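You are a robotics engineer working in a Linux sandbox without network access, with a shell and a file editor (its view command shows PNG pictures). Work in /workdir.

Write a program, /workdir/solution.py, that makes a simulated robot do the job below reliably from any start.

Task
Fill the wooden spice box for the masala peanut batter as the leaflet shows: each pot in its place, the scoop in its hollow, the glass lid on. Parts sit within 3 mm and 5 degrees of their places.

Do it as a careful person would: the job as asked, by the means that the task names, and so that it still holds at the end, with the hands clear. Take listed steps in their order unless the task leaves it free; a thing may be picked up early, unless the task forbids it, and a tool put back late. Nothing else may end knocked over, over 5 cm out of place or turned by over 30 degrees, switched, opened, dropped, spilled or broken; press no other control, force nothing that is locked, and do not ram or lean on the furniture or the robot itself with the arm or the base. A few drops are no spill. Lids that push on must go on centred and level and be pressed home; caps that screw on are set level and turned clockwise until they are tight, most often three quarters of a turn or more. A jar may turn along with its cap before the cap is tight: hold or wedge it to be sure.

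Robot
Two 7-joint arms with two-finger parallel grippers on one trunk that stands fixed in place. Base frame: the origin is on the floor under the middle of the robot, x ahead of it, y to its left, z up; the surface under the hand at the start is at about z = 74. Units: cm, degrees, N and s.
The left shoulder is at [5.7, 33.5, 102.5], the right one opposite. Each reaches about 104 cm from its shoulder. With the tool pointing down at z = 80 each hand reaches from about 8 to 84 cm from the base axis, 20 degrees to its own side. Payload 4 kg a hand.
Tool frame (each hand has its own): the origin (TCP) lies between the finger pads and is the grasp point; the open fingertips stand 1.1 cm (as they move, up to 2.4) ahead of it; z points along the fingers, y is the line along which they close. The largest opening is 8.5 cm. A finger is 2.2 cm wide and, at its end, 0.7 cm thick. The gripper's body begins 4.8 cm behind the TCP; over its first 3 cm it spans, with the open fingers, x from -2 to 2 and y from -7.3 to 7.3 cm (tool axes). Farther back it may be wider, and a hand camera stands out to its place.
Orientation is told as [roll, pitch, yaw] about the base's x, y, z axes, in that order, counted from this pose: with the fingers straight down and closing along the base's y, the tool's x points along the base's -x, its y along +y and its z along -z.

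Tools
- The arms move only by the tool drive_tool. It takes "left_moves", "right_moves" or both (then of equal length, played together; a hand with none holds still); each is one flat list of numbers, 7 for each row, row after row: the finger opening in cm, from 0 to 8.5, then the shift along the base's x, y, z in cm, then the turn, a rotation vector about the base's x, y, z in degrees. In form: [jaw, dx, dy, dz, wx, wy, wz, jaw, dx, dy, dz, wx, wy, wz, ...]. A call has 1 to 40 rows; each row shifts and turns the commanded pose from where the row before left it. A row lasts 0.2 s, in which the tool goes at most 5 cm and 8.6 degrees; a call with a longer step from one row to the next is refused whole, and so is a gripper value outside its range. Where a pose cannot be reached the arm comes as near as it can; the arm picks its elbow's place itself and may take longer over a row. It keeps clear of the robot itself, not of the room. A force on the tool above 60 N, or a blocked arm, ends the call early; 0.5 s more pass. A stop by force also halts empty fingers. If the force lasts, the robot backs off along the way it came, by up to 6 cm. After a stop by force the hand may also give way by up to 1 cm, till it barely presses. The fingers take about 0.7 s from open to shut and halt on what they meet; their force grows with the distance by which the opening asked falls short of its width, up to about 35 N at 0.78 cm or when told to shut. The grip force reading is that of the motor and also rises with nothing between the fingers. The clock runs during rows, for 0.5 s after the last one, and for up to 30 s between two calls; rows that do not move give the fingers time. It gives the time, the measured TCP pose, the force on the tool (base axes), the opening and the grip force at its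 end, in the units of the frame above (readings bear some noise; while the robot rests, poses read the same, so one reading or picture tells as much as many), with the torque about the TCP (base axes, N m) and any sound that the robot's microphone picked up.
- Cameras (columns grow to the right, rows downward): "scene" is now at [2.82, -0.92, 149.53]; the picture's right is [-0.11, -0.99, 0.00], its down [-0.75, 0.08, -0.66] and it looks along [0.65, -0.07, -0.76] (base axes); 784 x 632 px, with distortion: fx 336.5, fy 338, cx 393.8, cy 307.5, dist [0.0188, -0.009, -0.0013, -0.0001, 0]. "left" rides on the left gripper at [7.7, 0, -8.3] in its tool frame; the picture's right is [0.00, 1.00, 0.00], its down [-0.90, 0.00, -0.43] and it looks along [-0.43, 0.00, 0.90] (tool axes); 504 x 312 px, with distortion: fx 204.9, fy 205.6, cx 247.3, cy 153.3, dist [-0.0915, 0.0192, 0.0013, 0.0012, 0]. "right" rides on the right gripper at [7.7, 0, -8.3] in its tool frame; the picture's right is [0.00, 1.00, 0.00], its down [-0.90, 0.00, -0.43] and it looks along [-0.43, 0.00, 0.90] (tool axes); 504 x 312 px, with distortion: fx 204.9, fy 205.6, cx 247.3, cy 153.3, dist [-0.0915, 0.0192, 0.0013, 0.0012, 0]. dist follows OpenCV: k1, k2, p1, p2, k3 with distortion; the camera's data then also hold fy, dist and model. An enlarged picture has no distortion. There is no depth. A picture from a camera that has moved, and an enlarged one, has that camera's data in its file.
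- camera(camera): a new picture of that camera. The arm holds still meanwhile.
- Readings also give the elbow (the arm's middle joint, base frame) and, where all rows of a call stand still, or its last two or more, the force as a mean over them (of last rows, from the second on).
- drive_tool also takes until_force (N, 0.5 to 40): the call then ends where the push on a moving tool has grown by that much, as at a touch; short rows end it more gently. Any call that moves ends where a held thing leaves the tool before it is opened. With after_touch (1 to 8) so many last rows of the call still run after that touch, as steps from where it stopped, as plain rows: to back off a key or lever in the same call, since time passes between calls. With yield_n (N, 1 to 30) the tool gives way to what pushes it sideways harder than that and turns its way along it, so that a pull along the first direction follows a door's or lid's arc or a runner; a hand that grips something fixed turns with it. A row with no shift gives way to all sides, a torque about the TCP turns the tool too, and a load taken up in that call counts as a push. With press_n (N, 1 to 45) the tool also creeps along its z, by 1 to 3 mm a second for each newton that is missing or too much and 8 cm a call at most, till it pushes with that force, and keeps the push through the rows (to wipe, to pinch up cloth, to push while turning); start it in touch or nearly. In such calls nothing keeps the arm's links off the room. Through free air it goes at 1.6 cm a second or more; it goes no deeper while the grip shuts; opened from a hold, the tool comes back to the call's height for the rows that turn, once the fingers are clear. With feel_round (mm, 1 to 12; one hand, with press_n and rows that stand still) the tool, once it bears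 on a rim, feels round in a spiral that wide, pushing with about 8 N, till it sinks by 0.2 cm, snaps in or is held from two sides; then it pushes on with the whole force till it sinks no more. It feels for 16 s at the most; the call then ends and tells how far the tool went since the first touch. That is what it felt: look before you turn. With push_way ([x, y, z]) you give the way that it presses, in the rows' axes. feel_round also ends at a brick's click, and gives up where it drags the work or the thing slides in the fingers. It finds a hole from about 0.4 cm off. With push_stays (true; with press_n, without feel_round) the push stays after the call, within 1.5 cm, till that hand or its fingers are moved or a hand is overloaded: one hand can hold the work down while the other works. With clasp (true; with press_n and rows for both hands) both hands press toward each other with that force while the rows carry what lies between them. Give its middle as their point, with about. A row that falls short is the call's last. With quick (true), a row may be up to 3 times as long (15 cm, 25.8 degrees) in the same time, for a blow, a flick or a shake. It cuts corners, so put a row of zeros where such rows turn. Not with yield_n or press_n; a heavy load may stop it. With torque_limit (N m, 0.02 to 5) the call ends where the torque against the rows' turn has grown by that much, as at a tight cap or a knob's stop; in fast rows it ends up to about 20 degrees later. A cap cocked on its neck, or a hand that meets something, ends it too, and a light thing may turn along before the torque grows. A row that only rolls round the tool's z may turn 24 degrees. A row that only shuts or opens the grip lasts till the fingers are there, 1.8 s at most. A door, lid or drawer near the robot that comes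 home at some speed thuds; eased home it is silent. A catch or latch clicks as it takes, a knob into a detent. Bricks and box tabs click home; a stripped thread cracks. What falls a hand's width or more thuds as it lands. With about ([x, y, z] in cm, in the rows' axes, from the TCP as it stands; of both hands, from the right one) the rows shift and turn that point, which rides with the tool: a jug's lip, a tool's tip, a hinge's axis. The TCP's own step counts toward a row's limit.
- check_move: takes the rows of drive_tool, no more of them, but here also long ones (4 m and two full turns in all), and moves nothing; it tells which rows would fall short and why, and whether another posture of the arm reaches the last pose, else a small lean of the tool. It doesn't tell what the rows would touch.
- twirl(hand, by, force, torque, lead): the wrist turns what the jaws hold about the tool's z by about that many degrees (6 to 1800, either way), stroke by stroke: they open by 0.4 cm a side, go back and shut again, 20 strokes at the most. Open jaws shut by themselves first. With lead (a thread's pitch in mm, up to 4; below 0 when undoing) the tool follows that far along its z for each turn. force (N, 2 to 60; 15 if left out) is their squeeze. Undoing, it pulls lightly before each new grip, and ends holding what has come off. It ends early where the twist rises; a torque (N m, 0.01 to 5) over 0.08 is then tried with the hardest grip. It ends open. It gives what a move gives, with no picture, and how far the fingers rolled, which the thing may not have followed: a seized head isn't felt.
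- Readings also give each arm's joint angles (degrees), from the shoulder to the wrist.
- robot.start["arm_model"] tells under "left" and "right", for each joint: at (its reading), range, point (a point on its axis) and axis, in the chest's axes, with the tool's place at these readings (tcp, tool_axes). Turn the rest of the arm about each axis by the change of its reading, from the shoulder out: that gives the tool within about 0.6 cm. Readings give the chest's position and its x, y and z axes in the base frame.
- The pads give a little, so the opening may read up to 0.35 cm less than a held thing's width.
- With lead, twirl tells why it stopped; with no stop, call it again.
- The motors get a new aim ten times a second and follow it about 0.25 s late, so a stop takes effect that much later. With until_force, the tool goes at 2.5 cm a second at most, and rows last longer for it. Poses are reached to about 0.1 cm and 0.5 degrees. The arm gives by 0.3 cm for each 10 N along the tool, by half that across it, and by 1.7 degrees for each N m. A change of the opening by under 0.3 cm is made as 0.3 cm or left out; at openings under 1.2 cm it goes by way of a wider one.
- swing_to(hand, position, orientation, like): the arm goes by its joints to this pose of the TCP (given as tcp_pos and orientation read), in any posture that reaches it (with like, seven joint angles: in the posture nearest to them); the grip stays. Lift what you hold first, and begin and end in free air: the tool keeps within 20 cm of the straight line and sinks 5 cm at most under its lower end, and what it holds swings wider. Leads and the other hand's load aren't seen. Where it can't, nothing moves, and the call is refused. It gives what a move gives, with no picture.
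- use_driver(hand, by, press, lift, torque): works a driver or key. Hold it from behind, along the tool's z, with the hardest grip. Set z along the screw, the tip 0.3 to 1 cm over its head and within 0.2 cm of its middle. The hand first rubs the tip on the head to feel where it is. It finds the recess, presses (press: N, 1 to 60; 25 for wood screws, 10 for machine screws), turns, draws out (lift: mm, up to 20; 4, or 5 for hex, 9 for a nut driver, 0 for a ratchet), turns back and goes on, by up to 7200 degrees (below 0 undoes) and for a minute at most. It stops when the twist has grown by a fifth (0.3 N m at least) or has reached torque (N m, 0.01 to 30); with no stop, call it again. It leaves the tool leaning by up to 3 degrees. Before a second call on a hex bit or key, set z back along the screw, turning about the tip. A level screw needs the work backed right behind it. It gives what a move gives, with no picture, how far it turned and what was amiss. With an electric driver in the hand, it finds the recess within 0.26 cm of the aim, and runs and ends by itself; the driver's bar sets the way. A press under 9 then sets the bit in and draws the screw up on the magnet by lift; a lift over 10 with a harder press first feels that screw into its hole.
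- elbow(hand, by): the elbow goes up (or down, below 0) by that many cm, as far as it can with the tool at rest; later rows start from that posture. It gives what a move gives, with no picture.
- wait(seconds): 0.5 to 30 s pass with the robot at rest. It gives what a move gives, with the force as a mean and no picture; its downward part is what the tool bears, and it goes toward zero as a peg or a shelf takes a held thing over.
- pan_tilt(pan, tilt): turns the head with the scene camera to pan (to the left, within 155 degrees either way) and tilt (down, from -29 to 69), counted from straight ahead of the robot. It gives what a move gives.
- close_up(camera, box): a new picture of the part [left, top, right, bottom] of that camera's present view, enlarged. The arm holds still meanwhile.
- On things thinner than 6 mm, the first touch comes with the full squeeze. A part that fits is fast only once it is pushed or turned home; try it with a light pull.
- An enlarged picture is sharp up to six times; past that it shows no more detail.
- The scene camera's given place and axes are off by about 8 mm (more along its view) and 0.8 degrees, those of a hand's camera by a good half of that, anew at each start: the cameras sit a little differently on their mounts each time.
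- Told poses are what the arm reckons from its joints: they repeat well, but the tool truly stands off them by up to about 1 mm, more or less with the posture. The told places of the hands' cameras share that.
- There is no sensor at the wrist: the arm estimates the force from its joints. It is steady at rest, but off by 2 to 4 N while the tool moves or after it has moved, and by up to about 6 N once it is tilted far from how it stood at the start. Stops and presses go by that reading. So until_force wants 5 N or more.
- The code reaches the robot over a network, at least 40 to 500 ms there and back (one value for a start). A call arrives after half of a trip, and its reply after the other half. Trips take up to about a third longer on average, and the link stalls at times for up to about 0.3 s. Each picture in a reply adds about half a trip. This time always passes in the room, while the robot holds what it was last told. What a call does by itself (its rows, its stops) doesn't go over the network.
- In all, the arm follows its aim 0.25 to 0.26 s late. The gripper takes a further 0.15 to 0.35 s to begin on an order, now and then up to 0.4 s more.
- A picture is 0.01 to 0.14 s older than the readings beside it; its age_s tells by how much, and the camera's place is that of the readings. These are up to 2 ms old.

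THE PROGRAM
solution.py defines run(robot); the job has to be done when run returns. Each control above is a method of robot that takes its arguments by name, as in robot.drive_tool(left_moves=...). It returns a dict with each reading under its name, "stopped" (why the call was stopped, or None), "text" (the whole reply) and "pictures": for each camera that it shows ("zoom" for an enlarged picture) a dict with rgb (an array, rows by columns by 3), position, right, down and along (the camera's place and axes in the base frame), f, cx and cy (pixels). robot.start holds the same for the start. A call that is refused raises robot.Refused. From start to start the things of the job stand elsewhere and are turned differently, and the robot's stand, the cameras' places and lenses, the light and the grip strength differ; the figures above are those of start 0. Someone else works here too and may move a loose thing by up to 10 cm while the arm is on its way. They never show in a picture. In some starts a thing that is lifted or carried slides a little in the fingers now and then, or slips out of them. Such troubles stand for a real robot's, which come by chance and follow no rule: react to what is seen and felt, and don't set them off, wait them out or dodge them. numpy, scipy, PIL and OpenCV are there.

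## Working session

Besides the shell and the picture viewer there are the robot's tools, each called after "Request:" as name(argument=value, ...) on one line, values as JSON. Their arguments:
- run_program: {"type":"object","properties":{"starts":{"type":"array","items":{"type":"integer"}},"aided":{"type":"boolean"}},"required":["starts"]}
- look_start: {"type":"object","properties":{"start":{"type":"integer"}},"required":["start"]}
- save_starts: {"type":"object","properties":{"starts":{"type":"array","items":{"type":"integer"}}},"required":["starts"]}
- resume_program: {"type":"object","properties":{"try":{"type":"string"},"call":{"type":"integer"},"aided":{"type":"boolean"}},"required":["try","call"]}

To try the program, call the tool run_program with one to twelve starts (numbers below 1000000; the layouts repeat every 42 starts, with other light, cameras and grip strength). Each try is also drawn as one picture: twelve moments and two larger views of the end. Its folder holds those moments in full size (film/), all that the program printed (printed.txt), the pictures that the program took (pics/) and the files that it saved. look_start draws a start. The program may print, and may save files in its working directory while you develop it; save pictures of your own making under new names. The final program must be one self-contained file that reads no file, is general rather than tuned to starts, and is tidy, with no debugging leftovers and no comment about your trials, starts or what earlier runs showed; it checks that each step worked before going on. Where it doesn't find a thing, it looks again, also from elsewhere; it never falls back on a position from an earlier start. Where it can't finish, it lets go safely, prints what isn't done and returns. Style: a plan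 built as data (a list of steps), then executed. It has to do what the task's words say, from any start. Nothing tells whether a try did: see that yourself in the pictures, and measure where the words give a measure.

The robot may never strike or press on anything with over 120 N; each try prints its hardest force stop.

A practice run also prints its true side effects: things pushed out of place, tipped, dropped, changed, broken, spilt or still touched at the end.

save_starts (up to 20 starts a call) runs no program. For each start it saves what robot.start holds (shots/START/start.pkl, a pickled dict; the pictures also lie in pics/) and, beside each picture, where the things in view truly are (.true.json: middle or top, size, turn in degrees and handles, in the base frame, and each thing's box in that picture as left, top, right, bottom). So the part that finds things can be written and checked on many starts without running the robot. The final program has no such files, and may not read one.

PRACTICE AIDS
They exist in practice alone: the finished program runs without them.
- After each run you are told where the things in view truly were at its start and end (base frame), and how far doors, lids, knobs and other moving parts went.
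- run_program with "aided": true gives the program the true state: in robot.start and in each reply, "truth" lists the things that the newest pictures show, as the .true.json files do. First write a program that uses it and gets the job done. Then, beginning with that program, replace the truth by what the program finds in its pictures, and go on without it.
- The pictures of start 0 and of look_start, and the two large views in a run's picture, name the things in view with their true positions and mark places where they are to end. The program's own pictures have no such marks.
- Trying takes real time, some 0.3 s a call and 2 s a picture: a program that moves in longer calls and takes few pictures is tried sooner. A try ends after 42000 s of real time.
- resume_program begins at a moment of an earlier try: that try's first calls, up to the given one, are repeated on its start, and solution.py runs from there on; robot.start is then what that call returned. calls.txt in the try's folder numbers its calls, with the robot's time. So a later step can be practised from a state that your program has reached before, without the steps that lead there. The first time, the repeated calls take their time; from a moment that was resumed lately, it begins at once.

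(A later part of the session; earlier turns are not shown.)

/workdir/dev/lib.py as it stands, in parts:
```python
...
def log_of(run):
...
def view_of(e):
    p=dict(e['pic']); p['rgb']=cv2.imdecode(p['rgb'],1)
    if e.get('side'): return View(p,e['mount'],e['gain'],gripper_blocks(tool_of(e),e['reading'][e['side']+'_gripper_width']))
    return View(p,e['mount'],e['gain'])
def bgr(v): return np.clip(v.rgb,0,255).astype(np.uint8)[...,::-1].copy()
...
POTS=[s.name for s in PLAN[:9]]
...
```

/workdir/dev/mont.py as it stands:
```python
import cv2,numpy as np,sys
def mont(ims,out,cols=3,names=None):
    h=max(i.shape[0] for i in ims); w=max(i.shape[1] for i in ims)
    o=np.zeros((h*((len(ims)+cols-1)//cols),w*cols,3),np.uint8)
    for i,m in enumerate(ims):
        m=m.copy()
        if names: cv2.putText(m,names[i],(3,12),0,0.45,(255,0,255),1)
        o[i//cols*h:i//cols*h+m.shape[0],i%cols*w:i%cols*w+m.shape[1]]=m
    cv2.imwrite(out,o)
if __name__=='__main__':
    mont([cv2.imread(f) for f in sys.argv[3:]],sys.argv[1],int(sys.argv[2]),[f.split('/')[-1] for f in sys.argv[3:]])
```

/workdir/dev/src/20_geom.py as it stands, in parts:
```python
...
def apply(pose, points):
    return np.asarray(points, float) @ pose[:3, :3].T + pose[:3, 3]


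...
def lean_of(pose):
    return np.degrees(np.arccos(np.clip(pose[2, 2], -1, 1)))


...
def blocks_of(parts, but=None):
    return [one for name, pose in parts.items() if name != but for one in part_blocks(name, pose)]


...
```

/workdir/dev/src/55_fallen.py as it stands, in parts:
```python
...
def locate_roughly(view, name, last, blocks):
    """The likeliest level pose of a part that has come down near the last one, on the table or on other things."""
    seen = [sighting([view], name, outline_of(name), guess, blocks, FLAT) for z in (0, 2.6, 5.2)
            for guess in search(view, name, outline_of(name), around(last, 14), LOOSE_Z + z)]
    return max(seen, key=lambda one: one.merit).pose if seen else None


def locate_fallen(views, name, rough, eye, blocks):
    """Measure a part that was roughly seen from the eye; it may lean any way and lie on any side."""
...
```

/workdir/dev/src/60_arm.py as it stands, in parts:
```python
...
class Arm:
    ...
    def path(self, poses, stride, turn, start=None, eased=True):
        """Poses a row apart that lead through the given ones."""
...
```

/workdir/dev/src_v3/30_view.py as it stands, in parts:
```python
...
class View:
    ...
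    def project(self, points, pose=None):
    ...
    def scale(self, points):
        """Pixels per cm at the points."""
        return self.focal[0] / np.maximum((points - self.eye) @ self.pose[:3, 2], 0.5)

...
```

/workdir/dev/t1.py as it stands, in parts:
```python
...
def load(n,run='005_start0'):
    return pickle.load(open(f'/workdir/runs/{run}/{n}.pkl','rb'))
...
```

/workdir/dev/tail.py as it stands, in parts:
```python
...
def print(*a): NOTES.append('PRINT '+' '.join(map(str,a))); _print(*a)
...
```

```bash
cd /workdir/dev; cat src/80_job.py; cat tail.py chaos.py build.sh
```

```text
# ---------------------------------------------------------------- knowing where things are

class Table:
    """What is known of the things, and the ways to find out more.

    loose has poses in the base frame and seated poses in the box's. A part that has toppled
    is in lies too; its loose pose is then the one it would have if it stood upright there.
    """

    def __init__(self, robot):
        self.head = Head(robot)
        self.arms = [Arm(robot, "left"), Arm(robot, "right")]
        self.loose = {}
        self.seated = {}
        self.lies = {}
        self.mistakes = []

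    @property
    def box(self):
        return self.loose["box"]

    def blocks(self, but=None):
        seated = {name: self.box @ pose for name, pose in self.seated.items() if "box" in self.loose and but != "box"}
        return blocks_of({**self.loose, **seated}, but)

    def screens(self, name):
        """What may hide a thing from a camera."""
        return self.blocks(but=name) if name != "lid" else []

    def outline(self, name):
        if name == "box":
            return assembly({"box": np.eye(4), **self.seated})
        return assembly({name: self.lies[name]}) if name in self.lies else outline_of(name)

    def clear_for(self, arm=None):
        """Send the arms to rest, but for the given one."""
        for other in self.arms:
            if other is not arm:
                other.go_to_rest()

    def overview(self):
        self.clear_for()
        return self.head.sweep()

    def spot(self, name, strips):
        """Note the likeliest place of a thing in the pictures."""
        outline, z = self.outline(name), TABLE_Z if name == "box" else LOOSE_Z
        seen = [sighting([view], name, outline, guess) for view, ys in strips
                for guess in search(view, name, outline, (TABLE_X, ys), z)]
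        wrong = [pose for other, pose in self.mistakes if other == name]
        pose = proven(name, [one for one in seen if all(apart(one.pose, place) > 3 for place in wrong)], -0.4)
        if pose is not None:
            self.loose[name] = levelled(pose)

    def find(self, name):
        """Look for a thing that is missing: with the scene camera, then from the hands."""
        self.spot(name, self.overview())
        for arm, y, x in itertools.product(self.arms, (0, 28, 56), (58, 76)):
            if name in self.loose:
                return
            self.clear_for(arm)
            arm.move(arm.viewpoint(np.array([x, y * arm.sign, TABLE_Z]), 32)[1])
            self.spot(name, [(arm.look(), TABLE_Y)])
        if name not in self.loose:
            self.mistakes.clear()
            raise Trouble(f"the {name} is nowhere to be seen")

    def observe(self, view, name):
        """Measure a thing and its neighbours in a hand camera's picture; says whether it was there."""
        pose = locate(view, name, self.outline(name), self.loose[name], 14, self.screens(name))
        if pose is None:
            return False
        self.loose[name] = pose
        for other, near in self.loose.items():
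            if other not in (name, "box", "lid") and apart(near, pose) < 14:
                near = locate(view, other, self.outline(other), near, 4, self.screens(other), 0.4)
                self.loose[other] = self.loose[other] if near is None else near
        return True

    def examine(self, name):
        """Measure a part from several sides with a hand camera, and forget the place if it isn't there."""
        last, views = self.loose[name], []
        middle = np.array([*last[:2, 3], TABLE_Z + 4])
        arm = min(self.arms, key=lambda one: one.viewpoint(middle, 30)[0])
        self.clear_for(arm)
        arm.jaw = 8.5
        arm.move(arm.viewpoint(middle, 30)[1])
        first = arm.look()
        pose = locate_roughly(first, name, last, self.screens(name))
        if pose is not None:
            middle = np.array([*pose[:2, 3], TABLE_Z + 4])
            distance, half = {"pot": (22, 5.5), "scoop": (22, 7.5), "lid": (30, 30)}[kind_of(name)]
            for back, aside, tilt in ((0, 0, 10), (3, 11, 25), (10, 0, 25), (3, -11, 25)):
                target = apply(upright(*middle, arm.bearing(middle)), (-back, aside, 0))
                arm.move(arm.viewpoint(target, distance, tilt=tilt)[1])
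                views.append(arm.look(middle + CORNERS * (half, half, 2)))
            pose = locate_fallen(views, name, pose, first.eye, self.screens(name))
        if pose is None:
            self.mistakes.append((name, self.loose.pop(name)))
            raise Trouble(f"the {name} is not where it seemed to be")
        self.note(name, pose)

    def note(self, name, pose):
        """Keep a part's pose. One that is wedged between two ways of resting counts as in the one easier to take."""
        def cost(lie):
            rest = pose @ inverse(lie)
            found = lean_of(rest) < 60 and grasps(self.arms, name, rest, upright(60, 0, LOOSE_Z), self.blocks(but=name))
            return (found[0].cost if found else 9) + lean_of(rest) / 30 + 2 * (lean_of(lie) > 1)

        lie = min(LIES[kind_of(name)], key=cost)
        self.loose[name] = pose @ inverse(lie)
        self.lies.pop(name, None)
        if lean_of(lie) > 1:
            self.lies[name] = lie

    def track_box(self, view, cover):
        """Follow the box in a picture in which the given blocks cover some of it."""
        near, far = (fit([view], self.outline("box"), self.box, (by, by, 0.1, 0.1, 0.1, 3 * by), reaches, cover)
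                     for by, reaches in ((0.3, (0.4, 0.25, 0.12)), (2, (1.6, 1.0, 0.6, 0.4, 0.25, 0.12))))
        found = far if far.count > 1.2 * near.count + 3 else near
        if found.support < 0.28:
            del self.loose["box"]
            raise Trouble("the box is not where it was")
        if found.count >= 15:
            self.loose["box"] = levelled(found.pose)

    def calibrate(self, arm):
        """Find how the hand camera sits on its mount from three pictures of the box."""
        self.clear_for(arm)
        views = []
        for turn, tilt in ((-55, 35), (0, 25), (55, 35)):
            arm.move(arm.viewpoint(apply(self.box, (0, 0, BOX_TOP)), 27, turn, tilt)[1])
            views.append(arm.look())
        fits = [fit(views, box_outline, guess, (3, 3, 0.05, 0.002, 0.002, 20), (0.9, 0.6, 0.4, 0.25, 0.12),
                    mount_freedom=(0.4,) * 6)
                for guess in search(views[1], "box", box_outline, self.box[:2, 3:] + (-15, 15), TABLE_Z)]
        found = max(fits, key=lambda one: one.support, default=None)
        if found is None or found.support < 0.76:
            self.loose.pop("box")
            raise Trouble(f"the {arm.side} camera could not be checked on the box")
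        arm.mount, self.loose["box"] = arm.mount @ found.mount, levelled(found.pose)

    def survey(self):
        """Make the three cameras agree on the box, then find the parts."""
        self.find("box")
        middle = (CELL_MIDDLE, 0, BOX_TOP)
        rough = apply(self.box, middle)
        for arm in self.arms:
            self.calibrate(arm)
        error = apply(self.box, middle) - rough
        if np.linalg.norm(error) < 5:
            self.head.shift(error)
        strips = self.overview()
        for step in PLAN:
            self.spot(step.name, strips)

    def free_places(self, radius):
        """Places on the table or a tray with nothing within the radius, each with its room to spare."""
        views = [view for view, _ in self.overview()]
        taken = self.blocks() + (part_blocks("box", self.loose["lid"]) if "lid" in self.loose else [])
        places = []
        for tone, z, rim in (("table", TABLE_Z, 0.0), ("tray", TABLE_Z + TRAY_FLOOR, 1.2)):
            spots = grid((44, 90), (-60, 60), 0.5, z)
            alike = np.max([view.sample(view.project(spots), view.tone(tone)) * view.inside(view.project(spots))
                            for view in views], 0)
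            bare = np.pad(cv2.medianBlur(alike, 3) > 0.3, 1).astype(np.uint8)
            room = cv2.distanceTransform(bare, cv2.DIST_L2, 5)[1:-1, 1:-1] * 0.5 - rim
            for _ in range(10):
                best = np.unravel_index(room.argmax(), room.shape)
                spare = min(room[best], gap(spots[best][None], taken)) - radius
                if spare > 0:
                    places.append((spots[best], spare))
                room[np.linalg.norm(spots - spots[best], axis=2) < 5] = 0
        return places


# ---------------------------------------------------------------- moving the parts

class Job:
    """Carries out the plan's steps.

    grasp is the grasp under way, failed the tool poses that did not work for this step,
    and stands the places at which a part was taken or could be set down.
    """

    def __init__(self, robot):
        self.table = Table(robot)
        self.troubles = (Trouble, robot.Refused)
        self.grasp = None
        self.failed = []
        self.stands = []

    def options(self, name, goal):
        """The grasps that lead to the goal; those like one that failed count as harder."""
        table = self.table
        found = grasps(table.arms, name, table.loose[name], goal, table.blocks(but=name))
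        found = [one._replace(cost=one.cost + 0.5 * sum(
            turn_between(one.part @ one.hold, tool) < 25 for tool in self.failed)) for one in found]
        return sorted(found, key=lambda one: one.cost)

    def reach_for(self, name, goal):
        """Hover over the part until there is a grasp that suits what the hand's camera shows."""
        kind, looked = kind_of(name), None
        for _ in range(5):
            options = self.options(name, goal)[:40]
            routes = [route(kind, one.hold, one.part, goal @ upright(yaw=one.turn)) for one in options]
            at_hand = [one.arm is looked and one.cost < options[0].cost + 0.4 and apart(poses[0], looked.pose) < 4.5
                       and turn_between(poses[0], looked.pose) < 20 for one, poses in zip(options, routes)]
            for ready, grasp, poses in sorted(zip(at_hand, options, routes), key=lambda choice: not choice[0])[:12]:
                self.table.clear_for(grasp.arm)
                if grasp.arm.can_follow(poses):
                    break
            else:
                return None
            grasp.arm.jaw = grasp.jaw
            grasp.arm.move(poses[0])
            if ready:
                return grasp
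            looked = grasp.arm
            if not self.table.observe(looked.look(), name):
                self.table.examine(name)
        raise Trouble("no grasp suits it")

    def descend(self):
        """Lower the open fingers round the part."""
        arm, tool = self.grasp.arm, self.grasp.part @ self.grasp.hold
        if arm.feel(tool) and apart(arm.pose, tool) > 0.4:
            self.failed.append(tool)
            raise Trouble("the fingers met something on the way down")

    def take(self, grasp):
        """Go down round the part, see that it is still there, grip it and lift it."""
        arm, name, self.grasp = grasp.arm, grasp.name, grasp
        self.descend()
        seen = sighting([arm.look()], name, self.table.outline(name), grasp.part, self.table.screens(name))
        part = proven(name, [seen])
        if part is None or apart(part, grasp.part) > 1.0:
            raise Trouble("it is not between the fingers")
        if apart(part, grasp.part) > 0.25:
            self.grasp = grasp = grasp._replace(part=part)
            self.descend()
        width = KINDS[kind_of(name)].width
        arm.set_jaw(width - 1.0)
        if not arm.grips(width):
            self.failed.append(arm.pose)
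            raise Trouble("the fingers did not get it")
        self.stands.append((name, levelled(grasp.part)))
        arm.move(carried(grasp.part) @ grasp.hold, stride=2.0)
        self.check_grip()

    def check_grip(self):
        if not self.grasp.arm.grips(KINDS[kind_of(self.grasp.name)].width):
            raise Trouble("it slipped out of the fingers")

    def held_pose(self):
        return self.grasp.arm.pose @ inverse(self.grasp.hold)

    def measure_hold(self, view):
        """See how the part sits in the fingers now."""
        arm, name, hold, guess = self.grasp.arm, self.grasp.name, self.grasp.hold, self.held_pose()
        kind, outline = kind_of(name), partial(held_outline, name)
        if kind != "lid":
            half = (3.4, 3.4, 2.5) if kind == "pot" else (6.5, 2.5, 1)
            view = arm.look(apply(guess, (CORNERS + (0, 0, 1)) * half))
        fits = [fit([view], outline, arm.pose @ slide @ inverse(hold), np.multiply(KINDS[kind].play, 3),
                    (0.6, 0.4, 0.25, 0.12)) for slide in KINDS[kind].slides]
        rough = max(fits, key=lambda one: one.support + 0.05 * (one is fits[0])).pose
        turned = turn_between(rough, guess) > 6
        start = rough if turned else frame(((rough - guess) @ hold)[:3, 3]) @ guess
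        found = fit([view], outline, start, KINDS[kind].play, (0.2, 0.12))
        if found.support < 0.3:
            raise Trouble("it can't be made out in the fingers")
        self.grasp = self.grasp._replace(hold=inverse(found.pose) @ arm.pose)
        if turned:
            raise Trouble("it has turned in the fingers")

    def align(self):
        """Measure the held part and the box with the same camera."""
        self.check_grip()
        view = self.grasp.arm.look()
        self.measure_hold(view)
        self.table.track_box(view, part_blocks(self.grasp.name, self.held_pose()))

    def insert(self, step):
        """Bring the held part over its place and lower it until it is home; if it catches, try a little aside."""
        arm, depth = self.grasp.arm, KINDS[step.kind].depth
        place = seat(step) @ upright(yaw=self.grasp.turn)
        low, high = depth + 0.7, CARRY_Z - (self.table.box @ place)[2, 3]

        def tool(height, aside=(0, 0)):
            return self.table.box @ place @ upright(*aside, height) @ self.grasp.hold

        def short():
            return arm.pose[2, 3] - tool(0)[2, 3]

        arm.move(tool(high), stride=3.0)
        self.align()
        arm.move(tool(high))
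        if arm.feel(tool(low)) and short() > low + 0.5:
            raise Trouble("something is in the way over its place")
        for aside in ((0, 0), (-0.18, 0), (0.18, 0), (0, 0.18), (0, -0.18)):
            self.align()
            arm.move(tool(low, aside))
            for _ in range(3):
                if not arm.feel(tool(-0.6, aside), stride=0.25) or short() < 0.3:
                    break
            self.check_grip()
            if short() < max(0.5, depth / 3):
                return
            arm.move(raised(arm.aim, low - short()))
        raise Trouble("it does not go home")

    def release(self):
        arm, kind = self.grasp.arm, KINDS[kind_of(self.grasp.name)]
        arm.set_jaw(kind.width + 0.7)
        arm.rise(arm.pose[2, 3] + kind.hover)
        self.grasp = None

    def set_down(self, place):
        """Stand the held part at a free place."""
        arm, hold = self.grasp.arm, self.grasp.hold
        arm.rise((carried(self.held_pose()) @ hold)[2, 3])
        arm.move(carried(place) @ hold, stride=3.0)
        arm.feel(raised(place @ hold, -0.8))
        self.table.loose[self.grasp.name] = levelled(self.held_pose())
        self.release()

    def hand_over(self):
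        """Pass a toppled part to the other hand, which takes it by its top; says whether there was a way."""
        giver, name, width = self.grasp.arm, self.grasp.name, KINDS[kind_of(self.grasp.name)].width
        taker = next(arm for arm in self.table.arms if arm is not giver)
        part, high = inverse(self.grasp.hold) @ self.table.lies[name], raised(giver.aim, MEETING[2] - giver.aim[2, 3])
        for pose, hold in meetings(giver, taker, name, part)[:20]:
            tool = pose @ part @ hold
            if giver.can_follow([high, pose, backed(pose, 10)]) and taker.can_follow([backed(tool, 10), tool]):
                break
        else:
            return False
        giver.move(high, pose, stride=3.0)
        taker.jaw = width + 1.5
        taker.move(backed(tool, 10))
        self.check_grip()
        if not taker.feel(tool) or apart(taker.pose, tool) < 0.6:
            taker.set_jaw(width - 1.0)
        empty = giver if taker.grips(width) else taker
        if empty is giver:
            self.grasp = self.grasp._replace(arm=taker, hold=hold)
            del self.table.lies[name]
        empty.set_jaw(width + 1.5)
        empty.move(backed(empty.aim, 10), stride=1.5)
        empty.move(empty.rest)
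        self.check_grip()
        return empty is giver

    def relay(self, step):
        """No grasp leads to the part's place: first stand it, or a pot that hems it in, somewhere else."""
        table = self.table
        part = table.loose[step.name]
        if (grasps(table.arms, step.name, part, part, [])
                and not grasps(table.arms, step.name, part, part, table.blocks(but=step.name))):
            pots = [other for other in PLAN if other.kind == "pot" and other is not step and other.name in table.loose]
            step = min(pots, key=lambda other: apart(table.loose[other.name], part), default=step)
        radius, yaws = {"pot": (3.9, (0, 45)), "scoop": (5.9, range(0, 360, 45)), "lid": (17, (0,))}[step.kind]
        others, choices = table.blocks(but=step.name), []
        for (spot, spare), yaw in itertools.product(table.free_places(radius), yaws):
            place = upright(*spot, yaw)
            self.stands.append((step.name, place))
            onward = grasps(table.arms, step.name, place, table.box @ seat(step), others)
            there = onward and grasps(table.arms, step.name, table.loose[step.name], place, others)
            if there:
                put = place @ upright(yaw=there[0].turn) @ there[0].hold
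                room = min(best_jaw(step.kind, put, others)[0], spare)
                choices.append((there[0].cost + onward[0].cost + 3 * max(0, 1 - room), place))
        for _, place in sorted(choices, key=lambda choice: choice[0])[:3]:
            grasp = self.reach_for(step.name, place)
            if grasp:
                self.take(grasp)
                passed_on = step.name in table.lies and self.hand_over()
                self.set_down(self.best_stand() if passed_on else place @ upright(yaw=grasp.turn))
                return
        raise Trouble("neither arm can bring it to its place")

    def is_home(self, step, arm):
        """Look whether the part sits in its place."""
        table, view, name = self.table, arm.look(), step.name
        table.loose[name] = table.box @ seat(step)
        table.track_box(view, part_blocks(name, table.loose[name]))
        place = table.box @ seat(step)
        freedom, shift = {"pot": (LEVEL, 0.7), "scoop": (FLAT, 0.24), "lid": (LOOSE, 0.4)}[step.kind]
        pose = proven(name, [sighting([view], name, outline_of(name), place, table.screens(name), freedom)], -0.3)
        return pose is not None and apart(pose, place) < shift and turn_between(pose, place) < 4

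    def attempt(self, step):
        """Take the part, put it into its place and check it."""
        table = self.table
        if self.grasp:
            name = self.grasp.name
            self.let_go()
            table.examine(name)
        if "box" not in table.loose:
            table.find("box")
        if step.name not in table.loose:
            table.find(step.name)
            table.examine(step.name)
        if step.name in table.lies:
            self.relay(step)
            table.examine(step.name)
            if step.name in table.lies:
                raise Trouble("it is not upright yet")
        grasp = self.reach_for(step.name, table.box @ seat(step))
        if grasp is None:
            table.examine(step.name)
            if not self.options(step.name, table.box @ seat(step)):
                self.relay(step)
            grasp = self.reach_for(step.name, table.box @ seat(step))
        if grasp is None:
            raise Trouble("no arm can take it")
        self.take(grasp)
        self.insert(step)
        self.release()
        grasp.arm.set_jaw(8.5)
        if not self.is_home(step, grasp.arm):
            raise Trouble("it does not look seated")
        del table.loose[step.name]
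        table.seated[step.name] = seat(step)

    def best_stand(self):
        """The known stand on which the held part is set down most easily."""
        arm, name, hold = self.grasp.arm, self.grasp.name, self.grasp.hold
        kind, others = KINDS[kind_of(name)], self.table.blocks(but=name)
        body = np.vstack([apply(pose, CORNERS * half) for pose, half in part_blocks(name, np.eye(4))])
        points = np.vstack([body, apply(hold, hand_points(kind.width + 0.7))])

        def cost(place):
            return (arm.strain(place @ hold) + arm.strain(carried(place) @ hold) + apart(place, arm.pose) / 80
                    + turn_between(place @ hold, arm.pose) / 400 + 5 * max(0, 0.5 - gap(apply(place, points), others)))

        return min((stand @ upright(yaw=turn) for other, stand in self.stands for turn in kind.turns
                    if kind_of(other) == kind_of(name)), key=cost)

    def let_go(self):
        """After a trouble: set down what is still held and get the fingers clear."""
        if self.grasp is None:
            return
        arm, name = self.grasp.arm, self.grasp.name
        width = KINDS[kind_of(name)].width
        if arm.grips(width):
            self.set_down(self.best_stand())
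        else:
            self.table.loose[name] = levelled(self.held_pose()) if arm.jaw < width else self.grasp.part
            arm.set_jaw(max(arm.jaw, min(self.grasp.jaw, width + 0.7)))
            arm.rise()
            self.grasp = None

    def persist(self, label, action, times):
        """Try something until it has worked; says whether it has."""
        self.failed = []
        for _ in range(times):
            try:
                action()
                return True
            except self.troubles as trouble:
                print(f"{label}: {trouble}")
        return False


def run(robot):
    job, left = Job(robot), list(PLAN)
    if job.persist("survey", job.table.survey, 3):
        while left and job.persist(left[0].name, partial(job.attempt, left[0]), 8):
            left.pop(0)
    job.persist("letting go", job.let_go, 3)
    job.persist("drawing back", job.table.clear_for, 3)
    print("Not done: " + ", ".join(step.name for step in left) if left else "The spice box is filled and shut.")


# ---- development logging
LOG=[]; NOTES=[]
def _six(p): return np.round(np.concatenate([p[:3,3],Rotation.from_matrix(p[:3,:3]).as_rotvec(degrees=True)]),2).tolist()
def _where():
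    import sys
    f=sys._getframe(2); out=[]; name=None
    while f:
        n=f.f_code.co_name
        if n in('persist',): name=f.f_locals['label']
        if n not in('f','look','enlarged','drive','run','_run','persist','attempt','<lambda>','<listcomp>','<genexpr>','<module>','_fit') and len(out)<3 and f.f_globals is globals(): out.append(n)
        f=f.f_back
    return name,'<'.join(out)
class Rec:
    def __init__(s,robot): s.r=robot; s.start=robot.start; s.Refused=robot.Refused; s.truth={}; s.last=robot.start; s.n=0; s.job=None; s.note(robot.start,None,'start',{})
    def note(s,rep,name,tag,kw):
        for t in rep.get('truth',[]):
            n=t['name']; k=n.split()[0] if n.endswith('pot') else (n.replace(' ','_') if 'tray' in n else n.split()[-1])
            s.truth[k]=t
        if 'left_tcp_pos' in rep: s.last=rep
        for c,p in rep.get('pictures',{}).items():
            q=dict(p); q['rgb']=cv2.imencode('.png',p['rgb'])[1]
            side=kw.get('camera',c); side=None if side=='scene' else side
            e=dict(tag=tag,name=name,cam=c,pic=q,side=side,call=s.n,truth=dict(s.truth),reading={k:v for k,v in s.last.items() if k not in('pictures','truth','text','arm_model')},mount=np.eye(4))
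            if s.job:
                T=s.job.table; e.update(mount=T.arms[side=='right'].mount if side else T.head.mount,loose=dict(T.loose),seated=dict(T.seated),hold=s.job.grasp and s.job.grasp.hold)
            LOG.append(e); NOTES.append(f'{s.n} PIC {len(LOG)-1} {c} {name} {tag}')
    def __getattr__(s,n):
        def f(**kw):
            name,tag=_where(); s.n+=1
            try: rep=getattr(s.r,n)(**kw)
            except s.Refused as x: NOTES.append(f'{s.n} REFUSED {n} {x}'); raise
            s.note(rep,name,tag,kw)
            if n in('drive_tool','swing_to'):
                h=kw.get('hand') or ('left' if 'left_moves' in kw else 'right')
                extra=[l for l in rep['text'].split('\n') if not l.startswith(('clock','left_','right_','chest','head','stopped in')) and 'joints allow' not in l]
                NOTES.append(' '.join(map(str,(s.n,n[:5],h[0],len(kw.get(h+'_moves',[]))//7,tag,rep['clock'],rep[h+'_tcp_pos'],rep[h+'_orientation'],'w',rep[h+'_gripper_width'],rep[h+'_gripper_force'],'F',rep[h+'_force'],(rep['stopped'] or '')[:70],extra or ''))))
            elif n=='check_move' and 'fall short' in rep['text']: NOTES.append(f'{s.n} check {rep["text"][:200]}')
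            return rep
        return f
_plain_fit=fit
def fit(views,outline,pose,*a,**k):
    r=_plain_fit(views,outline,pose,*a,**k); name,tag=_where()
    if not tag.startswith('sighting') and not (tag.startswith('measure_hold') and a[1][0]>.3): NOTES.append(f'      fit {getattr(outline,"args",[getattr(outline,"__name__","")])[0]} {tag} {_six(r.pose)} d{_six(inverse(pose)@r.pose)} {r.support:.2f} {r.count}')
    return r
_plain_sighting=sighting
def sighting(view,name,*a,**k):
    r=_plain_sighting(view,name,*a,**k)
    if r.merit>.8 and k.get('freedom') is not ANY_WAY: NOTES.append(f'      merit {name} {r.merit:.2f} {_six(r.pose)}')
    return r
_run=run; _print=print
def print(*a): NOTES.append('PRINT '+' '.join(map(str,a))); _print(*a)
def run(robot):
    import pickle,traceback,sys,time
    rec=Rec(robot); init=Job.__init__; t=time.process_time()
    def hook(self,r): init(self,r); rec.job=self
    Job.__init__=hook
    try: _run(rec)
    except Exception: print(traceback.format_exc())
    _print('calls',rec.n,'clock',rec.last['clock'],'cpu',round(time.process_time()-t),'feels',sum('feel<insert' in n for n in NOTES)-22,'aligns',sum('PIC' in n and ' align' in n for n in NOTES)-22)
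    pickle.dump(LOG,open('log.pkl','wb')); open('notes.txt','w').write('\n'.join(NOTES))

# ---- development: drop every part once in mid-carry
import random
_insert=Job.insert; DROPPED=set()
def _chaos_insert(self,step):
    if step.name not in DROPPED:
        DROPPED.add(step.name)
        arm=self.grasp.arm; rnd=random.Random(hash((round(self.table.box[0,3]*100),len(DROPPED))))
        place=seat(step)@upright(yaw=self.grasp.turn); high=CARRY_Z-(self.table.box@place)[2,3]
        goal=self.table.box@place@upright(0,0,high)@self.grasp.hold
        path=arm.path([goal],3.0,7.0)+[goal]*3
        k=rnd.randrange(0,len(path)-3); path=path[:k+3]
        rows=np.reshape(arm.moves(path)[arm.side+'_moves'],(-1,7)); rows[k:,0]=8.0
        arm.reading=arm.robot.drive_tool(**{arm.side+'_moves':rows.ravel().tolist()}); arm.aim=arm.pose
        arm.set_jaw(arm.jaw)
        raise Trouble(f'CHAOS row {k}')
    _insert(self,step)
Job.insert=_chaos_insert
_examine=Table.examine
def _ex(self,name):
    try: _examine(self,name)
    finally:
        t=self.head.robot.truth.get(name,{})
        _print('   examine',name,'true',t.get('centre'),t.get('yaw'),'tilt',t.get('tilt'),'| got',name in self.loose and (np.round(apply(self.loose[name],(0,0,{'scoop':.8,'lid':3.2}.get(name,2.5))),1).tolist(),round(yaw_of(self.loose[name])),round(lean_of(self.loose[name]@self.lies.get(name,np.eye(4)))),name in self.lies))
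Table.examine=_ex
def _run(robot):
    job=Job(robot); job.persist("survey", job.table.survey, 3); bad=[]
    for step in PLAN:
        if not job.persist(step.name, partial(job.attempt, step), 5): bad.append(step.name)
    job.persist("letting go", job.let_go, 3); job.persist("drawing back", job.table.clear_for, 3); print('bad',bad)

_ho=Job.hand_over
def _hand_over(self):
    r=_ho(self); print('   hand over',r); return r
Job.hand_over=_hand_over
#!/bin/bash
cd /workdir/dev
if [ "$1" = final ]; then cat src/*.py > ../solution.py; else cat src/*.py tail.py $1 > ../solution.py; fi
python -c "import ast;ast.parse(open('/workdir/solution.py').read())" && wc -l ../solution.py
```

```bash
cd /workdir; ls runs | tail -12; cat runs/015_start49/printed.txt | cut -c1-220 | head -120
```

```text
012_start48
012_start63
013_start10
013_start43
013_start45
013_start48
014_start46
014_start49
014_start50
014_start51
015_start46
015_start49
red: CHAOS row 4
   examine red true [67.5, 21.3, 77.2] -11.0 tilt 90 | got ([67.5, 21.1, 77.2], 55, 91, True)
   examine red true [67.5, 21.3, 77.2] -15.0 tilt 90 | got ([67.5, 21.1, 77.2], 55, 92, True)
red: it is not upright yet
   hand over True
   examine red true [59.5, 19.0, 77.3] 135.0 tilt 0 | got ([59.8, 18.9, 77.3], 44, 9, False)
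white: CHAOS row 2
   examine white true [75.7, 11.3, 77.2] -39.0 tilt 90 | got ([75.8, 11.1, 77.2], 51, 90, True)
   hand over True
   examine white true [59.8, 12.0, 77.2] -31.0 tilt 90 | got ([59.7, 11.9, 77.2], 0, 90, True)
white: it is not upright yet
   hand over True
   examine white true [59.8, 11.8, 77.2] 88.0 tilt 90 | got ([59.7, 11.7, 77.2], -1, 90, True)
white: it is not upright yet
   hand over True
   examine white true [59.7, 11.6, 77.2] 148.0 tilt 90 | got False
white: the white is not where it seemed to be
   examine white true [59.7, 11.6, 77.2] 148.0 tilt 90 | got False
white: the white is not where it seemed to be
green: CHAOS row 4
   examine green true [72.7, -20.3, 77.3] 88.0 tilt 153 | got ([72.6, -20.2, 77.2], -1, 159, True)
   hand over True
   examine green true [60.0, 11.8, 82.1] -135.0 tilt 0 | got ([59.9, 11.8, 82.1], 45, 0, False)
blue: CHAOS row 3
   examine blue true [72.4, 18.9, 77.3] -165.0 tilt 180 | got ([72.5, 18.6, 77.3], 15, 177, True)
   hand over True
   examine blue true [59.9, 11.9, 82.1] 89.0 tilt 0 | got ([59.9, 11.8, 82.1], -1, 0, False)
yellow: CHAOS row 4
   examine yellow true [67.2, -42.8, 81.4] -26.0 tilt 0 | got ([67.2, -42.9, 81.5], 64, 1, False)
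black: CHAOS row 2
   examine black true [71.2, 21.0, 77.3] 116.0 tilt 0 | got ([71.2, 20.8, 77.2], 26, 1, False)
pink: CHAOS row 6
   examine pink true [65.0, -13.4, 2.4] 127.0 tilt 90 | got False
pink: the pink is not where it seemed to be
   examine pink true [65.0, -13.4, 2.4] 127.0 tilt 90 | got ([82.0, 11.0, 77.2], -2, 1, False)
   examine pink true [65.0, -13.4, 2.4] 127.0 tilt 90 | got ([82.0, 11.0, 77.3], -2, 1, False)
pink: it is not between the fingers
   examine pink true [65.0, -13.4, 2.4] 127.0 tilt 90 | got ([82.0, 11.0, 77.2], -2, 1, False)
   examine pink true [65.0, -13.4, 2.4] 127.0 tilt 90 | got ([82.0, 11.0, 77.2], 88, 1, False)
   examine pink true [65.0, -13.4, 2.4] 127.0 tilt 90 | got ([82.0, 10.9, 77.2], -2, 2, False)
   examine pink true [65.0, -13.4, 2.4] 127.0 tilt 90 | got ([82.0, 11.0, 77.2], -1, 2, False)
   examine pink true [65.0, -13.4, 2.4] 127.0 tilt 90 | got ([82.1, 10.9, 77.2], -2, 2, False)
   examine pink true [65.0, -13.4, 2.4] 127.0 tilt 90 | got ([82.0, 10.9, 77.2], -2, 2, False)
pink: no grasp suits it
   examine pink true [65.0, -13.4, 2.4] 127.0 tilt 90 | got ([82.0, 11.0, 77.2], -1, 1, False)
   examine pink true [65.0, -13.4, 2.4] 127.0 tilt 90 | got ([82.0, 11.0, 77.2], -2, 1, False)
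pink: it is not between the fingers
   examine pink true [65.0, -13.4, 2.4] 127.0 tilt 90 | got ([82.0, 10.9, 77.2], -2, 1, False)
   examine purple true [82.1, 11.2, 77.3] -91.0 tilt 0 | got ([82.5, 10.9, 77.5], -3, 15, False)
purple: it is not between the fingers
   examine purple true [82.1, 11.2, 77.3] -91.0 tilt 0 | got False
purple: the purple is not where it seemed to be
purple: the purple is nowhere to be seen
   examine purple true [82.1, 11.2, 77.3] -91.0 tilt 0 | got ([82.0, 10.9, 77.6], -2, 93, True)
   hand over True
   examine purple true [59.9, 11.9, 82.0] 179.0 tilt 90 | got ([59.9, 11.8, 82.0], -1, 90, True)
purple: it is not upright yet
   hand over True
   examine purple true [58.0, -31.5, 77.3] 45.0 tilt 0 | got ([58.1, -31.7, 77.3], 45, 8, False)
purple: CHAOS row 0
   examine purple true [58.3, -27.0, 77.2] -140.0 tilt 90 | got ([58.2, -27.3, 77.1], 37, 91, True)
orange: CHAOS row 15
   examine orange true [71.8, 15.5, 77.2] -118.0 tilt 90 | got ([71.8, 15.2, 77.2], 0, 91, True)
   hand over True
   examine orange true [59.6, 11.3, 82.0] -134.0 tilt 90 | got ([59.5, 11.2, 82.0], 46, 90, True)
orange: it is not upright yet
   hand over True
   examine orange true [59.4, 11.0, 82.1] 135.0 tilt 0 | got ([59.4, 11.0, 82.1], 45, 1, False)
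scoop: CHAOS row 0
   examine scoop true [52.7, 11.5, 75.0] -97.0 tilt 90 | got ([52.6, 11.5, 75.1], -97, 96, True)
scoop: the fingers met something on the way down
   examine scoop true [52.7, 11.5, 75.0] -97.0 tilt 90 | got ([52.7, 11.4, 75.0], -97, 96, True)
scoop: the fingers met something on the way down
   examine scoop true [52.7, 11.5, 75.0] -97.0 tilt 90 | got ([52.6, 11.4, 75.1], -97, 96, True)
scoop: the fingers met something on the way down
   examine scoop true [52.7, 11.5, 75.0] -97.0 tilt 90 | got ([52.6, 11.5, 75.1], -97, 98, True)
scoop: the fingers met something on the way down
   examine scoop true [52.7, 11.5, 75.0] -97.0 tilt 90 | got ([52.6, 11.5, 75.0], -97, 96, True)
lid: CHAOS row 4
   examine lid true [73.8, -28.2, 80.9] 28.0 tilt 10 | got ([73.7, -28.3, 80.7], 119, 11, False)
bad ['white', 'pink', 'purple', 'scoop']
calls 1253 clock 2165.7 cpu 306 feels -8 aligns -8
```

```bash
cd /workdir/dev; cat lib.py v4.py ed.py; cat v6.py d2.py
```

```text
import glob,sys,pickle,json,cv2,numpy as np
sys.path.insert(0,'/workdir/dev')
from mont import mont
for f in sorted(glob.glob('/workdir/dev/src/[1-8]*.py')): exec(compile(open(f).read(),f,'exec'))
def truth_pose(t):
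    n=t['name']; yaw=t['yaw']+(90 if ('box' in n or 'lid' in n) else 0)
    return upright(t['centre'][0],t['centre'][1],t['foot_top_z'][0],yaw)
def short(n):
    return n.split()[0] if n.endswith('pot') else (n.replace(' ','_') if 'tray' in n else n.split()[-1])
def start_of(s):
    d=pickle.load(open(f'/workdir/shots/{s}/start.pkl','rb')); T={}
    for c in ('scene','left','right'):
        for t in json.load(open(f'/workdir/shots/{s}/pics/000_{c}.true.json'))['things']: T[short(t['name'])]=truth_pose(t)
    return d,T
def draw_blocks(img,view,blocks,col=(0,255,0),k=1):
    for pose,half in blocks:
        P=apply(pose,CORNERS*half)
        for i,j in itertools.combinations(range(8),2):
            if np.abs(CORNERS[i]-CORNERS[j]).sum()==2:
                uv=(view.project(np.linspace(P[i],P[j],6))+.5)*k-.5
                cv2.polylines(img,[(uv*16).round().astype(np.int32)],False,col,1,cv2.LINE_AA,4)
def log_of(run):
    L=pickle.load(open(f'/workdir/runs/{run}/log.pkl','rb'))
    for e in L: e.setdefault('mount',None); e['mount']=np.eye(4) if e['mount'] is None else e['mount']
    G={}
    for e in L:
        if e['cam'] not in G and e['cam']!='zoom':
            p=dict(e['pic']); p['rgb']=cv2.imdecode(p['rgb'],1); G[e['cam']]=white_balance(p)
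        e['gain']=G[e.get('side') or ('scene' if e['cam']=='zoom' else e['cam'])]
    return L
def tool_of(e):
    r=e['reading']; h=e['side']
    return frame(r[h+'_tcp_pos'],Rotation.from_euler('xyz',r[h+'_orientation'],degrees=True).as_matrix()@np.diag([-1.,1,-1]))
def view_of(e):
    p=dict(e['pic']); p['rgb']=cv2.imdecode(p['rgb'],1)
    if e.get('side'): return View(p,e['mount'],e['gain'],gripper_blocks(tool_of(e),e['reading'][e['side']+'_gripper_width']))
    return View(p,e['mount'],e['gain'])
def bgr(v): return np.clip(v.rgb,0,255).astype(np.uint8)[...,::-1].copy()
def truths(e): return {k:truth_pose(t) for k,t in e['truth'].items()}

def draw_outline(img,view,outline,pose,col=(0,255,0),k=1):
    E=outline(apply(inverse(pose),view.eye))
    for a in E.ends:
        uv=(view.project(apply(pose,a))+.5)*k-.5
        cv2.polylines(img,[(uv*16).round().astype(np.int32)],False,col,1,cv2.LINE_AA,4)
def draw_matches(img,m,col=(255,0,255),k=1):
    for p in m.pixels: cv2.circle(img,tuple((((p+.5)*k-.5)*16).round().astype(int).tolist()),24,col,-1,cv2.LINE_AA,4)
def six(p): return np.concatenate([p[:3,3],Rotation.from_matrix(p[:3,:3]).as_rotvec(degrees=True)])
RUNS=['006_start8']+[f'007_start{s}' for s in (0,1,3,4,9,10)]
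NAMES=['box']+[s.name for s in PLAN]
POTS=[s.name for s in PLAN[:9]]
np.set_printoptions(linewidth=200,suppress=True,precision=2)
from lib import *
run=sys.argv[1]; L=log_of(run); ims=[]
for i in map(int,sys.argv[2:]):
    e=L[i]; v=view_of(e); im=bgr(v); t=e['truth'].get(e['name'],{})
    print(i,e['name'],e['tag'],e['side'],t.get('centre'),t.get('yaw'),'tilt',t.get('tilt'))
    im=cv2.resize(im,(504,312))
    cv2.putText(im,str(i),(5,20),0,.6,(0,255,255),2); ims.append(im)
while len(ims)%3: ims.append(ims[0]*0)
cv2.imwrite('/tmp/v.png',np.vstack([np.hstack(ims[i:i+3]) for i in range(0,len(ims),3)]))
def sub(f,a,b):
    f='/workdir/dev/'+f
    s=open(f).read(); assert s.count(a)==1,(f,s.count(a),a); open(f,'w').write(s.replace(a,b))
from lib import *
D=pickle.load(open('F.pkl','rb')); rows=[]
for k in map(int,sys.argv[1:]):
    d=D[k]; row=[]
    for e in d['es']:
        v=view_of(e); c=v.project(np.array(d['t']['centre'])); s=v.scale(np.array(d['t']['centre']))*(5 if d['name'] in POTS else 8 if d['name']=='scoop' else 20)
        M=np.array([[s/90,0,c[0]-s],[0,s/90,c[1]-s]]); im=cv2.warpAffine(bgr(v),M,(180,180),flags=cv2.WARP_INVERSE_MAP|cv2.INTER_CUBIC); row.append(im)
    cv2.putText(row[0],f"{k} {d['t']['tilt']}",(3,14),0,.5,(0,255,255),1); rows.append(np.hstack(row))
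if len(rows)%2: rows.append(rows[0]*0)
cv2.imwrite('/tmp/v.png',np.vstack([np.hstack(rows[i:i+2]) for i in range(0,len(rows),2)]))
from lib import *
import os
D=[]
for run in sorted(r for r in os.listdir('/workdir/runs') if r[:3]>='013' and os.path.exists(f'/workdir/runs/{r}/log.pkl')):
    L=log_of(run); i=0
    while i<len(L):
        e=L[i]
        if e['tag'].startswith('examine') and all(x['tag'].startswith('examine') for x in L[i:i+4]) and e['truth']:
            t=L[i+3]['truth'].get(e['name']); key=(run,e['name'],tuple(t['centre']))
            if not any(d['key']==key for d in D): D.append(dict(key=key,run=run,i=i,name=e['name'],es=L[i:i+4],t=t,nxt=L[i+4:i+9]))
            i+=4
        else: i+=1
pickle.dump(D,open('F.pkl','wb')); print(len(D)); print(D[0]['t'])
for k,d in enumerate(D): print(k,d['run'],d['i'],d['name'],d['t']['centre'],d['t']['yaw'],d['t']['tilt'])
```

```bash
cd /workdir; grep -n "PRINT" runs/015_start49/notes.txt | sed -n '1,200p' | grep -n -E "pink: CHAOS|scoop: CHAOS|scoop: the fing" ; n=$(grep -n "PRINT pink: CHAOS" runs/015_start49/notes.txt | cut -d: -f1); sed -n "$((n-14)),$((n+8))p" runs/015_start49/notes.txt | cut -c1-240; echo ------; n=$(grep -n "PRINT scoop: the fingers" runs/015_start49/notes.txt | head -1| cut -d: -f1); sed -n "$((n-14)),$((n+4))p" runs/015_start49/notes.txt | cut -c1-240
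```

```text
18:860:PRINT pink: CHAOS row 6
34:1497:PRINT scoop: CHAOS row 0
35:1551:PRINT scoop: the fingers met something on the way down
36:1605:PRINT scoop: the fingers met something on the way down
37:1659:PRINT scoop: the fingers met something on the way down
38:1715:PRINT scoop: the fingers met something on the way down
      fit outline track_box<is_home [73.19, -7.74, 74.02, 0.01, -0.07, -3.96] d[0.02, 0.03, 0.0, 0.01, -0.07, -0.05] 0.90 111
      fit outline track_box<is_home [73.19, -7.74, 74.02, 0.01, -0.06, -3.96] d[0.02, 0.03, 0.0, 0.01, -0.06, -0.05] 0.90 112
      merit black 1.95 [74.5, -14.62, 74.65, 0.0, 0.0, -3.83]
593 drive r 12 move<reach_for 1058.3 [57.88, -44.16, 87.06] [-0.2, 20.3, -123.7] w 7.24 0.1 F [0.1, 2.2, -0.3]  
594 PIC 200 right pink reach_for
      merit pink 2.00 [58.17, -43.88, 74.82, -0.0, 0.0, 57.85]
596 drive r 2 move<reach_for 1059.7 [57.95, -44.21, 87.15] [-0.1, 20.0, -122.3] w 7.24 0.0 F [-0.4, 1.7, 1.1]  
597 drive r 16 feel<descend<take 1063.5 [57.94, -44.17, 80.08] [-0.2, 20.0, -122.3] w 7.24 0.0 F [-0.6, 0.2, 1.7]  
598 PIC 201 right pink take
      merit pink 2.00 [58.21, -43.89, 74.9, -0.0, 0.0, 57.72]
599 drive r 3 set_jaw<take 1065.3 [57.96, -44.19, 80.13] [-0.1, 20.0, -122.3] w 4.8 21.7 F [-0.1, 0.0, 2.5]  
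600 drive r 7 move<take 1067.3 [57.93, -44.27, 87.63] [-0.1, 20.0, -122.3] w 4.8 21.8 F [-0.2, 2.0, -1.8]  
601 drive r 9 _chaos_insert 1069.8 [63.69, -21.28, 87.57] [0.2, 19.8, -107.4] w 7.99 0.1 F [-1.4, 0.8, 0.7]  
602 drive r 3 set_jaw<_chaos_insert 1071.5 [63.65, -21.24, 87.61] [0.2, 19.9, -107.4] w 3.84 0.0 F [-1.0, 0.8, -0.9]  ['heard: thud, thud']
PRINT pink: CHAOS row 6
603 drive r 3 set_jaw<let_go 1073.2 [63.65, -21.24, 87.6] [0.2, 19.9, -107.4] w 5.52 0.0 F [-1.1, 0.7, -0.9]  
604 drive r 11 go_to_rest<clear_for<examine 1076.0 [58.68, -22.32, 97.04] [-0.3, 10.4, -167.9] w 5.52 0.0 F [0.5, 0.8, 0.0]  
605 swing r 0 go_to_rest<clear_for<examine 1078.6 [41.95, -53.99, 104.05] [-0.1, 5.0, 154.9] w 5.52 0.0 F [-0.4, 0.8, 0.5]  
606 drive l 22 move<examine<_ex 1083.6 [59.99, -17.28, 97.25] [0.0, 24.8, 136.8] w 8.48 0.0 F [-0.6, 0.0, 2.3]  
607 PIC 202 left pink examine<_ex
PRINT pink: the pink is not where it seemed to be
608 swing l 0 go_to_rest<clear_for<overview 1087.5 [42.0, 54.02, 104.0] [0.1, 5.1, -154.9] w 8.48 0.0 F [-0.3, -0.1, 0.5]  
609 PIC 203 zoom pink sweep<overview<find
------
1106 PIC 394 zoom scoop sweep<overview<free_places
1107 PIC 395 zoom scoop sweep<overview<free_places
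1108 PIC 396 zoom scoop sweep<overview<free_places
1110 drive l 21 move<reach_for<relay 1895.6 [53.87, 11.73, 85.98] [6.8, 16.1, 85.5] w 3.79 0.1 F [-1.0, 1.1, 1.5]  
1111 PIC 397 left scoop reach_for<relay
      merit scoop 1.89 [52.51, 11.4, 73.28, -1.73, 8.1, -97.28]
      merit scoop 1.64 [52.78, 11.18, 74.23, 0.0, 0.0, 84.18]
      merit scoop 1.68 [52.74, 11.36, 74.0, 0.0, 0.0, -98.59]
      merit scoop 1.64 [52.78, 11.18, 74.23, 0.0, 0.0, 84.18]
      merit scoop 1.68 [52.74, 11.36, 74.0, 0.0, 0.0, -98.59]
      merit scoop 1.61 [52.8, 12.09, 73.71, 0.0, 0.0, 84.16]
      merit scoop 1.34 [52.34, 8.59, 74.0, -0.0, 0.0, -98.36]
1113 drive l 2 move<reach_for<relay 1897.8 [53.89, 11.64, 85.05] [6.7, 16.2, 84.7] w 3.79 0.1 F [-0.8, -0.1, 1.5]  
1114 drive l 19 feel<descend<take 1901.9 [53.11, 12.11, 78.43] [6.6, 16.1, 84.7] w 3.79 0.0 F [-1.2, 0.1, 2.6] stopped in row 18 (left hand): the force on the tool changed by as muc 
PRINT scoop: the fingers met something on the way down
1115 drive l 3 set_jaw<let_go 1903.1 [53.11, 12.11, 78.43] [6.6, 16.1, 84.7] w 3.79 0.1 F [-1.2, 0.4, 2.7]  
1116 drive l 8 rise<let_go 1905.3 [53.09, 12.1, 87.02] [6.7, 16.2, 84.6] w 3.79 0.1 F [-0.5, 0.8, 0.5]  
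1117 drive l 13 go_to_rest<clear_for<examine 1908.6 [53.06, 12.06, 97.06] [0.0, 10.2, 155.7] w 3.79 0.1 F [-1.6, 0.3, 0.3]  
1118 swing l 0 go_to_rest<clear_for<examine 1920.3 [42.02, 53.99, 103.98] [-0.4, 4.9, -154.9] w 3.79 0.0 F [-0.5, 0.5, -0.3]  
```

```bash
cd /workdir/dev; cat > d2.py <<'E'
from lib import *
import os
D=[]
for run in sorted(r for r in os.listdir('/workdir/runs') if r[:3]>=sys.argv[1] and os.path.exists(f'/workdir/runs/{r}/log.pkl')):
    L=log_of(run); i=0
    while i<len(L):
        e=L[i]
        if e['tag'].startswith('examine') and e['cam']!='zoom' and len(L)>i+4 and all(x['tag'].startswith('examine') and x['cam']=='zoom' for x in L[i+1:i+5]) and e['truth']:
            t=L[i+4]['truth'].get(e['name']); key=(run,e['name'],tuple(t['centre']))
            if not any(d['key']==key for d in D): D.append(dict(key=key,run=run,i=i,name=e['name'],es=L[i:i+5],t=t))
            i+=5
        else: i+=1
pickle.dump(D,open('F.pkl','wb')); print(len(D)); print(D[0]['t'])
for k,d in enumerate(D): print(k,d['run'][-2:],d['i'],d['name'],d['t']['centre'],d['t']['yaw'],d['t']['tilt'])
E
python d2.py 015
```

```text
41
{'name': 'red chilli pot', 'centre': [81.1, 10.4, 77.6], 'size': [4.8, 4.8, 5.0], 'yaw': 124.0, 'tilt': 6, 'foot_top_z': [74.8, 80.5]}
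0 46 21 red [81.1, 10.4, 77.6] 124.0 6
1 46 35 white [73.2, 11.4, 77.3] 106.0 0
2 46 49 green [71.3, -19.6, 77.2] -89.0 62
3 46 61 green [73.3, 10.9, 77.2] -76.0 90
4 46 73 green [59.0, -45.4, 77.3] -135.0 0
5 46 87 blue [75.5, 0.1, 79.1] -171.0 45
6 46 101 yellow [72.1, -25.2, 81.5] -89.0 1
7 46 115 black [66.0, -7.1, 79.7] -1.0 0
8 46 129 pink [68.2, -6.3, 78.1] 1.0 46
9 46 141 pink [56.0, 0.0, 76.5] -3.0 180
10 46 153 pink [54.0, -3.5, 76.5] 180.0 0
11 46 167 purple [55.3, -8.3, 76.4] 177.0 90
12 46 179 purple [53.9, -3.2, 76.5] 179.0 0
13 46 193 orange [66.7, -13.7, 79.6] -13.0 90
14 46 205 orange [56.2, 0.0, 76.5] -94.0 0
15 46 219 scoop [67.1, 11.1, 75.8] -28.0 90
16 46 231 scoop [60.7, 21.2, 75.6] 45.0 0
17 46 245 lid [73.9, -25.9, 80.9] 33.0 11
18 49 21 red [67.5, 21.3, 77.2] -11.0 90
19 49 45 red [59.5, 19.0, 77.3] 135.0 0
20 49 59 white [75.7, 11.3, 77.2] -39.0 90
21 49 71 white [59.8, 12.0, 77.2] -31.0 90
22 49 83 white [59.8, 11.8, 77.2] 88.0 90
23 49 95 white [59.7, 11.6, 77.2] 148.0 90
24 49 122 green [72.7, -20.3, 77.3] 88.0 153
25 49 134 green [60.0, 11.8, 82.1] -135.0 0
26 49 148 blue [72.4, 18.9, 77.3] -165.0 180
27 49 160 blue [59.9, 11.9, 82.1] 89.0 0
28 49 174 yellow [67.2, -42.8, 81.4] -26.0 0
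29 49 188 black [71.2, 21.0, 77.3] 116.0 0
30 49 209 pink [65.0, -13.4, 2.4] 127.0 90
31 49 271 purple [82.1, 11.2, 77.3] -91.0 0
32 49 323 purple [59.9, 11.9, 82.0] 179.0 90
33 49 335 purple [58.0, -31.5, 77.3] 45.0 0
34 49 342 orange [80.4, 51.0, 76.5] -90.0 0
35 49 349 orange [71.8, 15.5, 77.2] -118.0 90
36 49 361 orange [59.6, 11.3, 82.0] -134.0 90
37 49 373 orange [59.4, 11.0, 82.1] 135.0 0
38 49 387 scoop [52.7, 11.5, 75.0] -97.0 90
39 49 431 lid [74.1, -36.0, 78.0] 0.0 0
40 49 438 lid [73.8, -28.2, 80.9] 28.0 10
```

```bash
cd /workdir/dev; cat > v6.py <<'E'
from lib import *
D=pickle.load(open('F.pkl','rb')); rows=[]
for k in map(int,sys.argv[1:]):
    d=D[k]; row=[]
    for e in d['es'][1:]:
        v=view_of(e); c=v.project(np.array(d['t']['centre'])); s=v.scale(np.array(d['t']['centre']))*(5 if d['name'] in POTS else 8 if d['name']=='scoop' else 20)
        M=np.array([[s/90,0,c[0]-s],[0,s/90,c[1]-s]]); im=cv2.warpAffine(bgr(v),M,(180,180),flags=cv2.WARP_INVERSE_MAP|cv2.INTER_CUBIC); row.append(im)
    cv2.putText(row[0],f"{k} {d['t']['tilt']}",(3,14),0,.5,(0,255,255),1); rows.append(np.hstack(row))
if len(rows)%2: rows.append(rows[0]*0)
cv2.imwrite('/tmp/v.png',np.vstack([np.hstack(rows[i:i+2]) for i in range(0,len(rows),2)]))
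E
python v6.py 20 21 22 23 19 33 31 18 3 35
cat > e1.py <<'E'
from lib import *
import time
D=pickle.load(open('F.pkl','rb'))
ks=list(map(int,sys.argv[1:])) or range(len(D))
_pr=proven
def proven(name,s,doubt=0):
    global LAST; LAST=max(s,key=lambda o:o.merit); return _pr(name,s,doubt)
for k in ks:
    d=D[k]; es=d['es']; name=d['name']; e=es[0]; t=time.time()
    if name not in e['loose']: continue
    parts={**e['loose'],**{n:e['loose']['box']@p for n,p in e['seated'].items()}}
    blocks=blocks_of(parts,name) if name!='lid' else []
    first=view_of(e); views=[view_of(x) for x in es[1:]]
    rough=locate_roughly(first,name,e['loose'][name],blocks)
    if rough is None: print(k,name,'no rough'); continue
    p=locate_fallen(views,name,rough,first.eye,blocks); P=LAST.pose
    print(k,name,d['t']['centre'],d['t']['tilt'],'| err',apply(P,(0,0,{'scoop':.8,'lid':3.2}.get(name,2.5)))-d['t']['centre'],'lean %.0f'%lean_of(P),'up',P[:3,2],'merit %.2f'%LAST.merit,p is not None,'%.1fs'%(time.time()-t))
E
python e1.py
```

```text
Traceback (most recent call last):
  File "/workdir/dev/e1.py", line 16, in <module>
    p=locate_fallen(views,name,rough,first.eye,blocks); P=LAST.pose
                                                          ^^^^
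NameError: name 'LAST' is not defined
```

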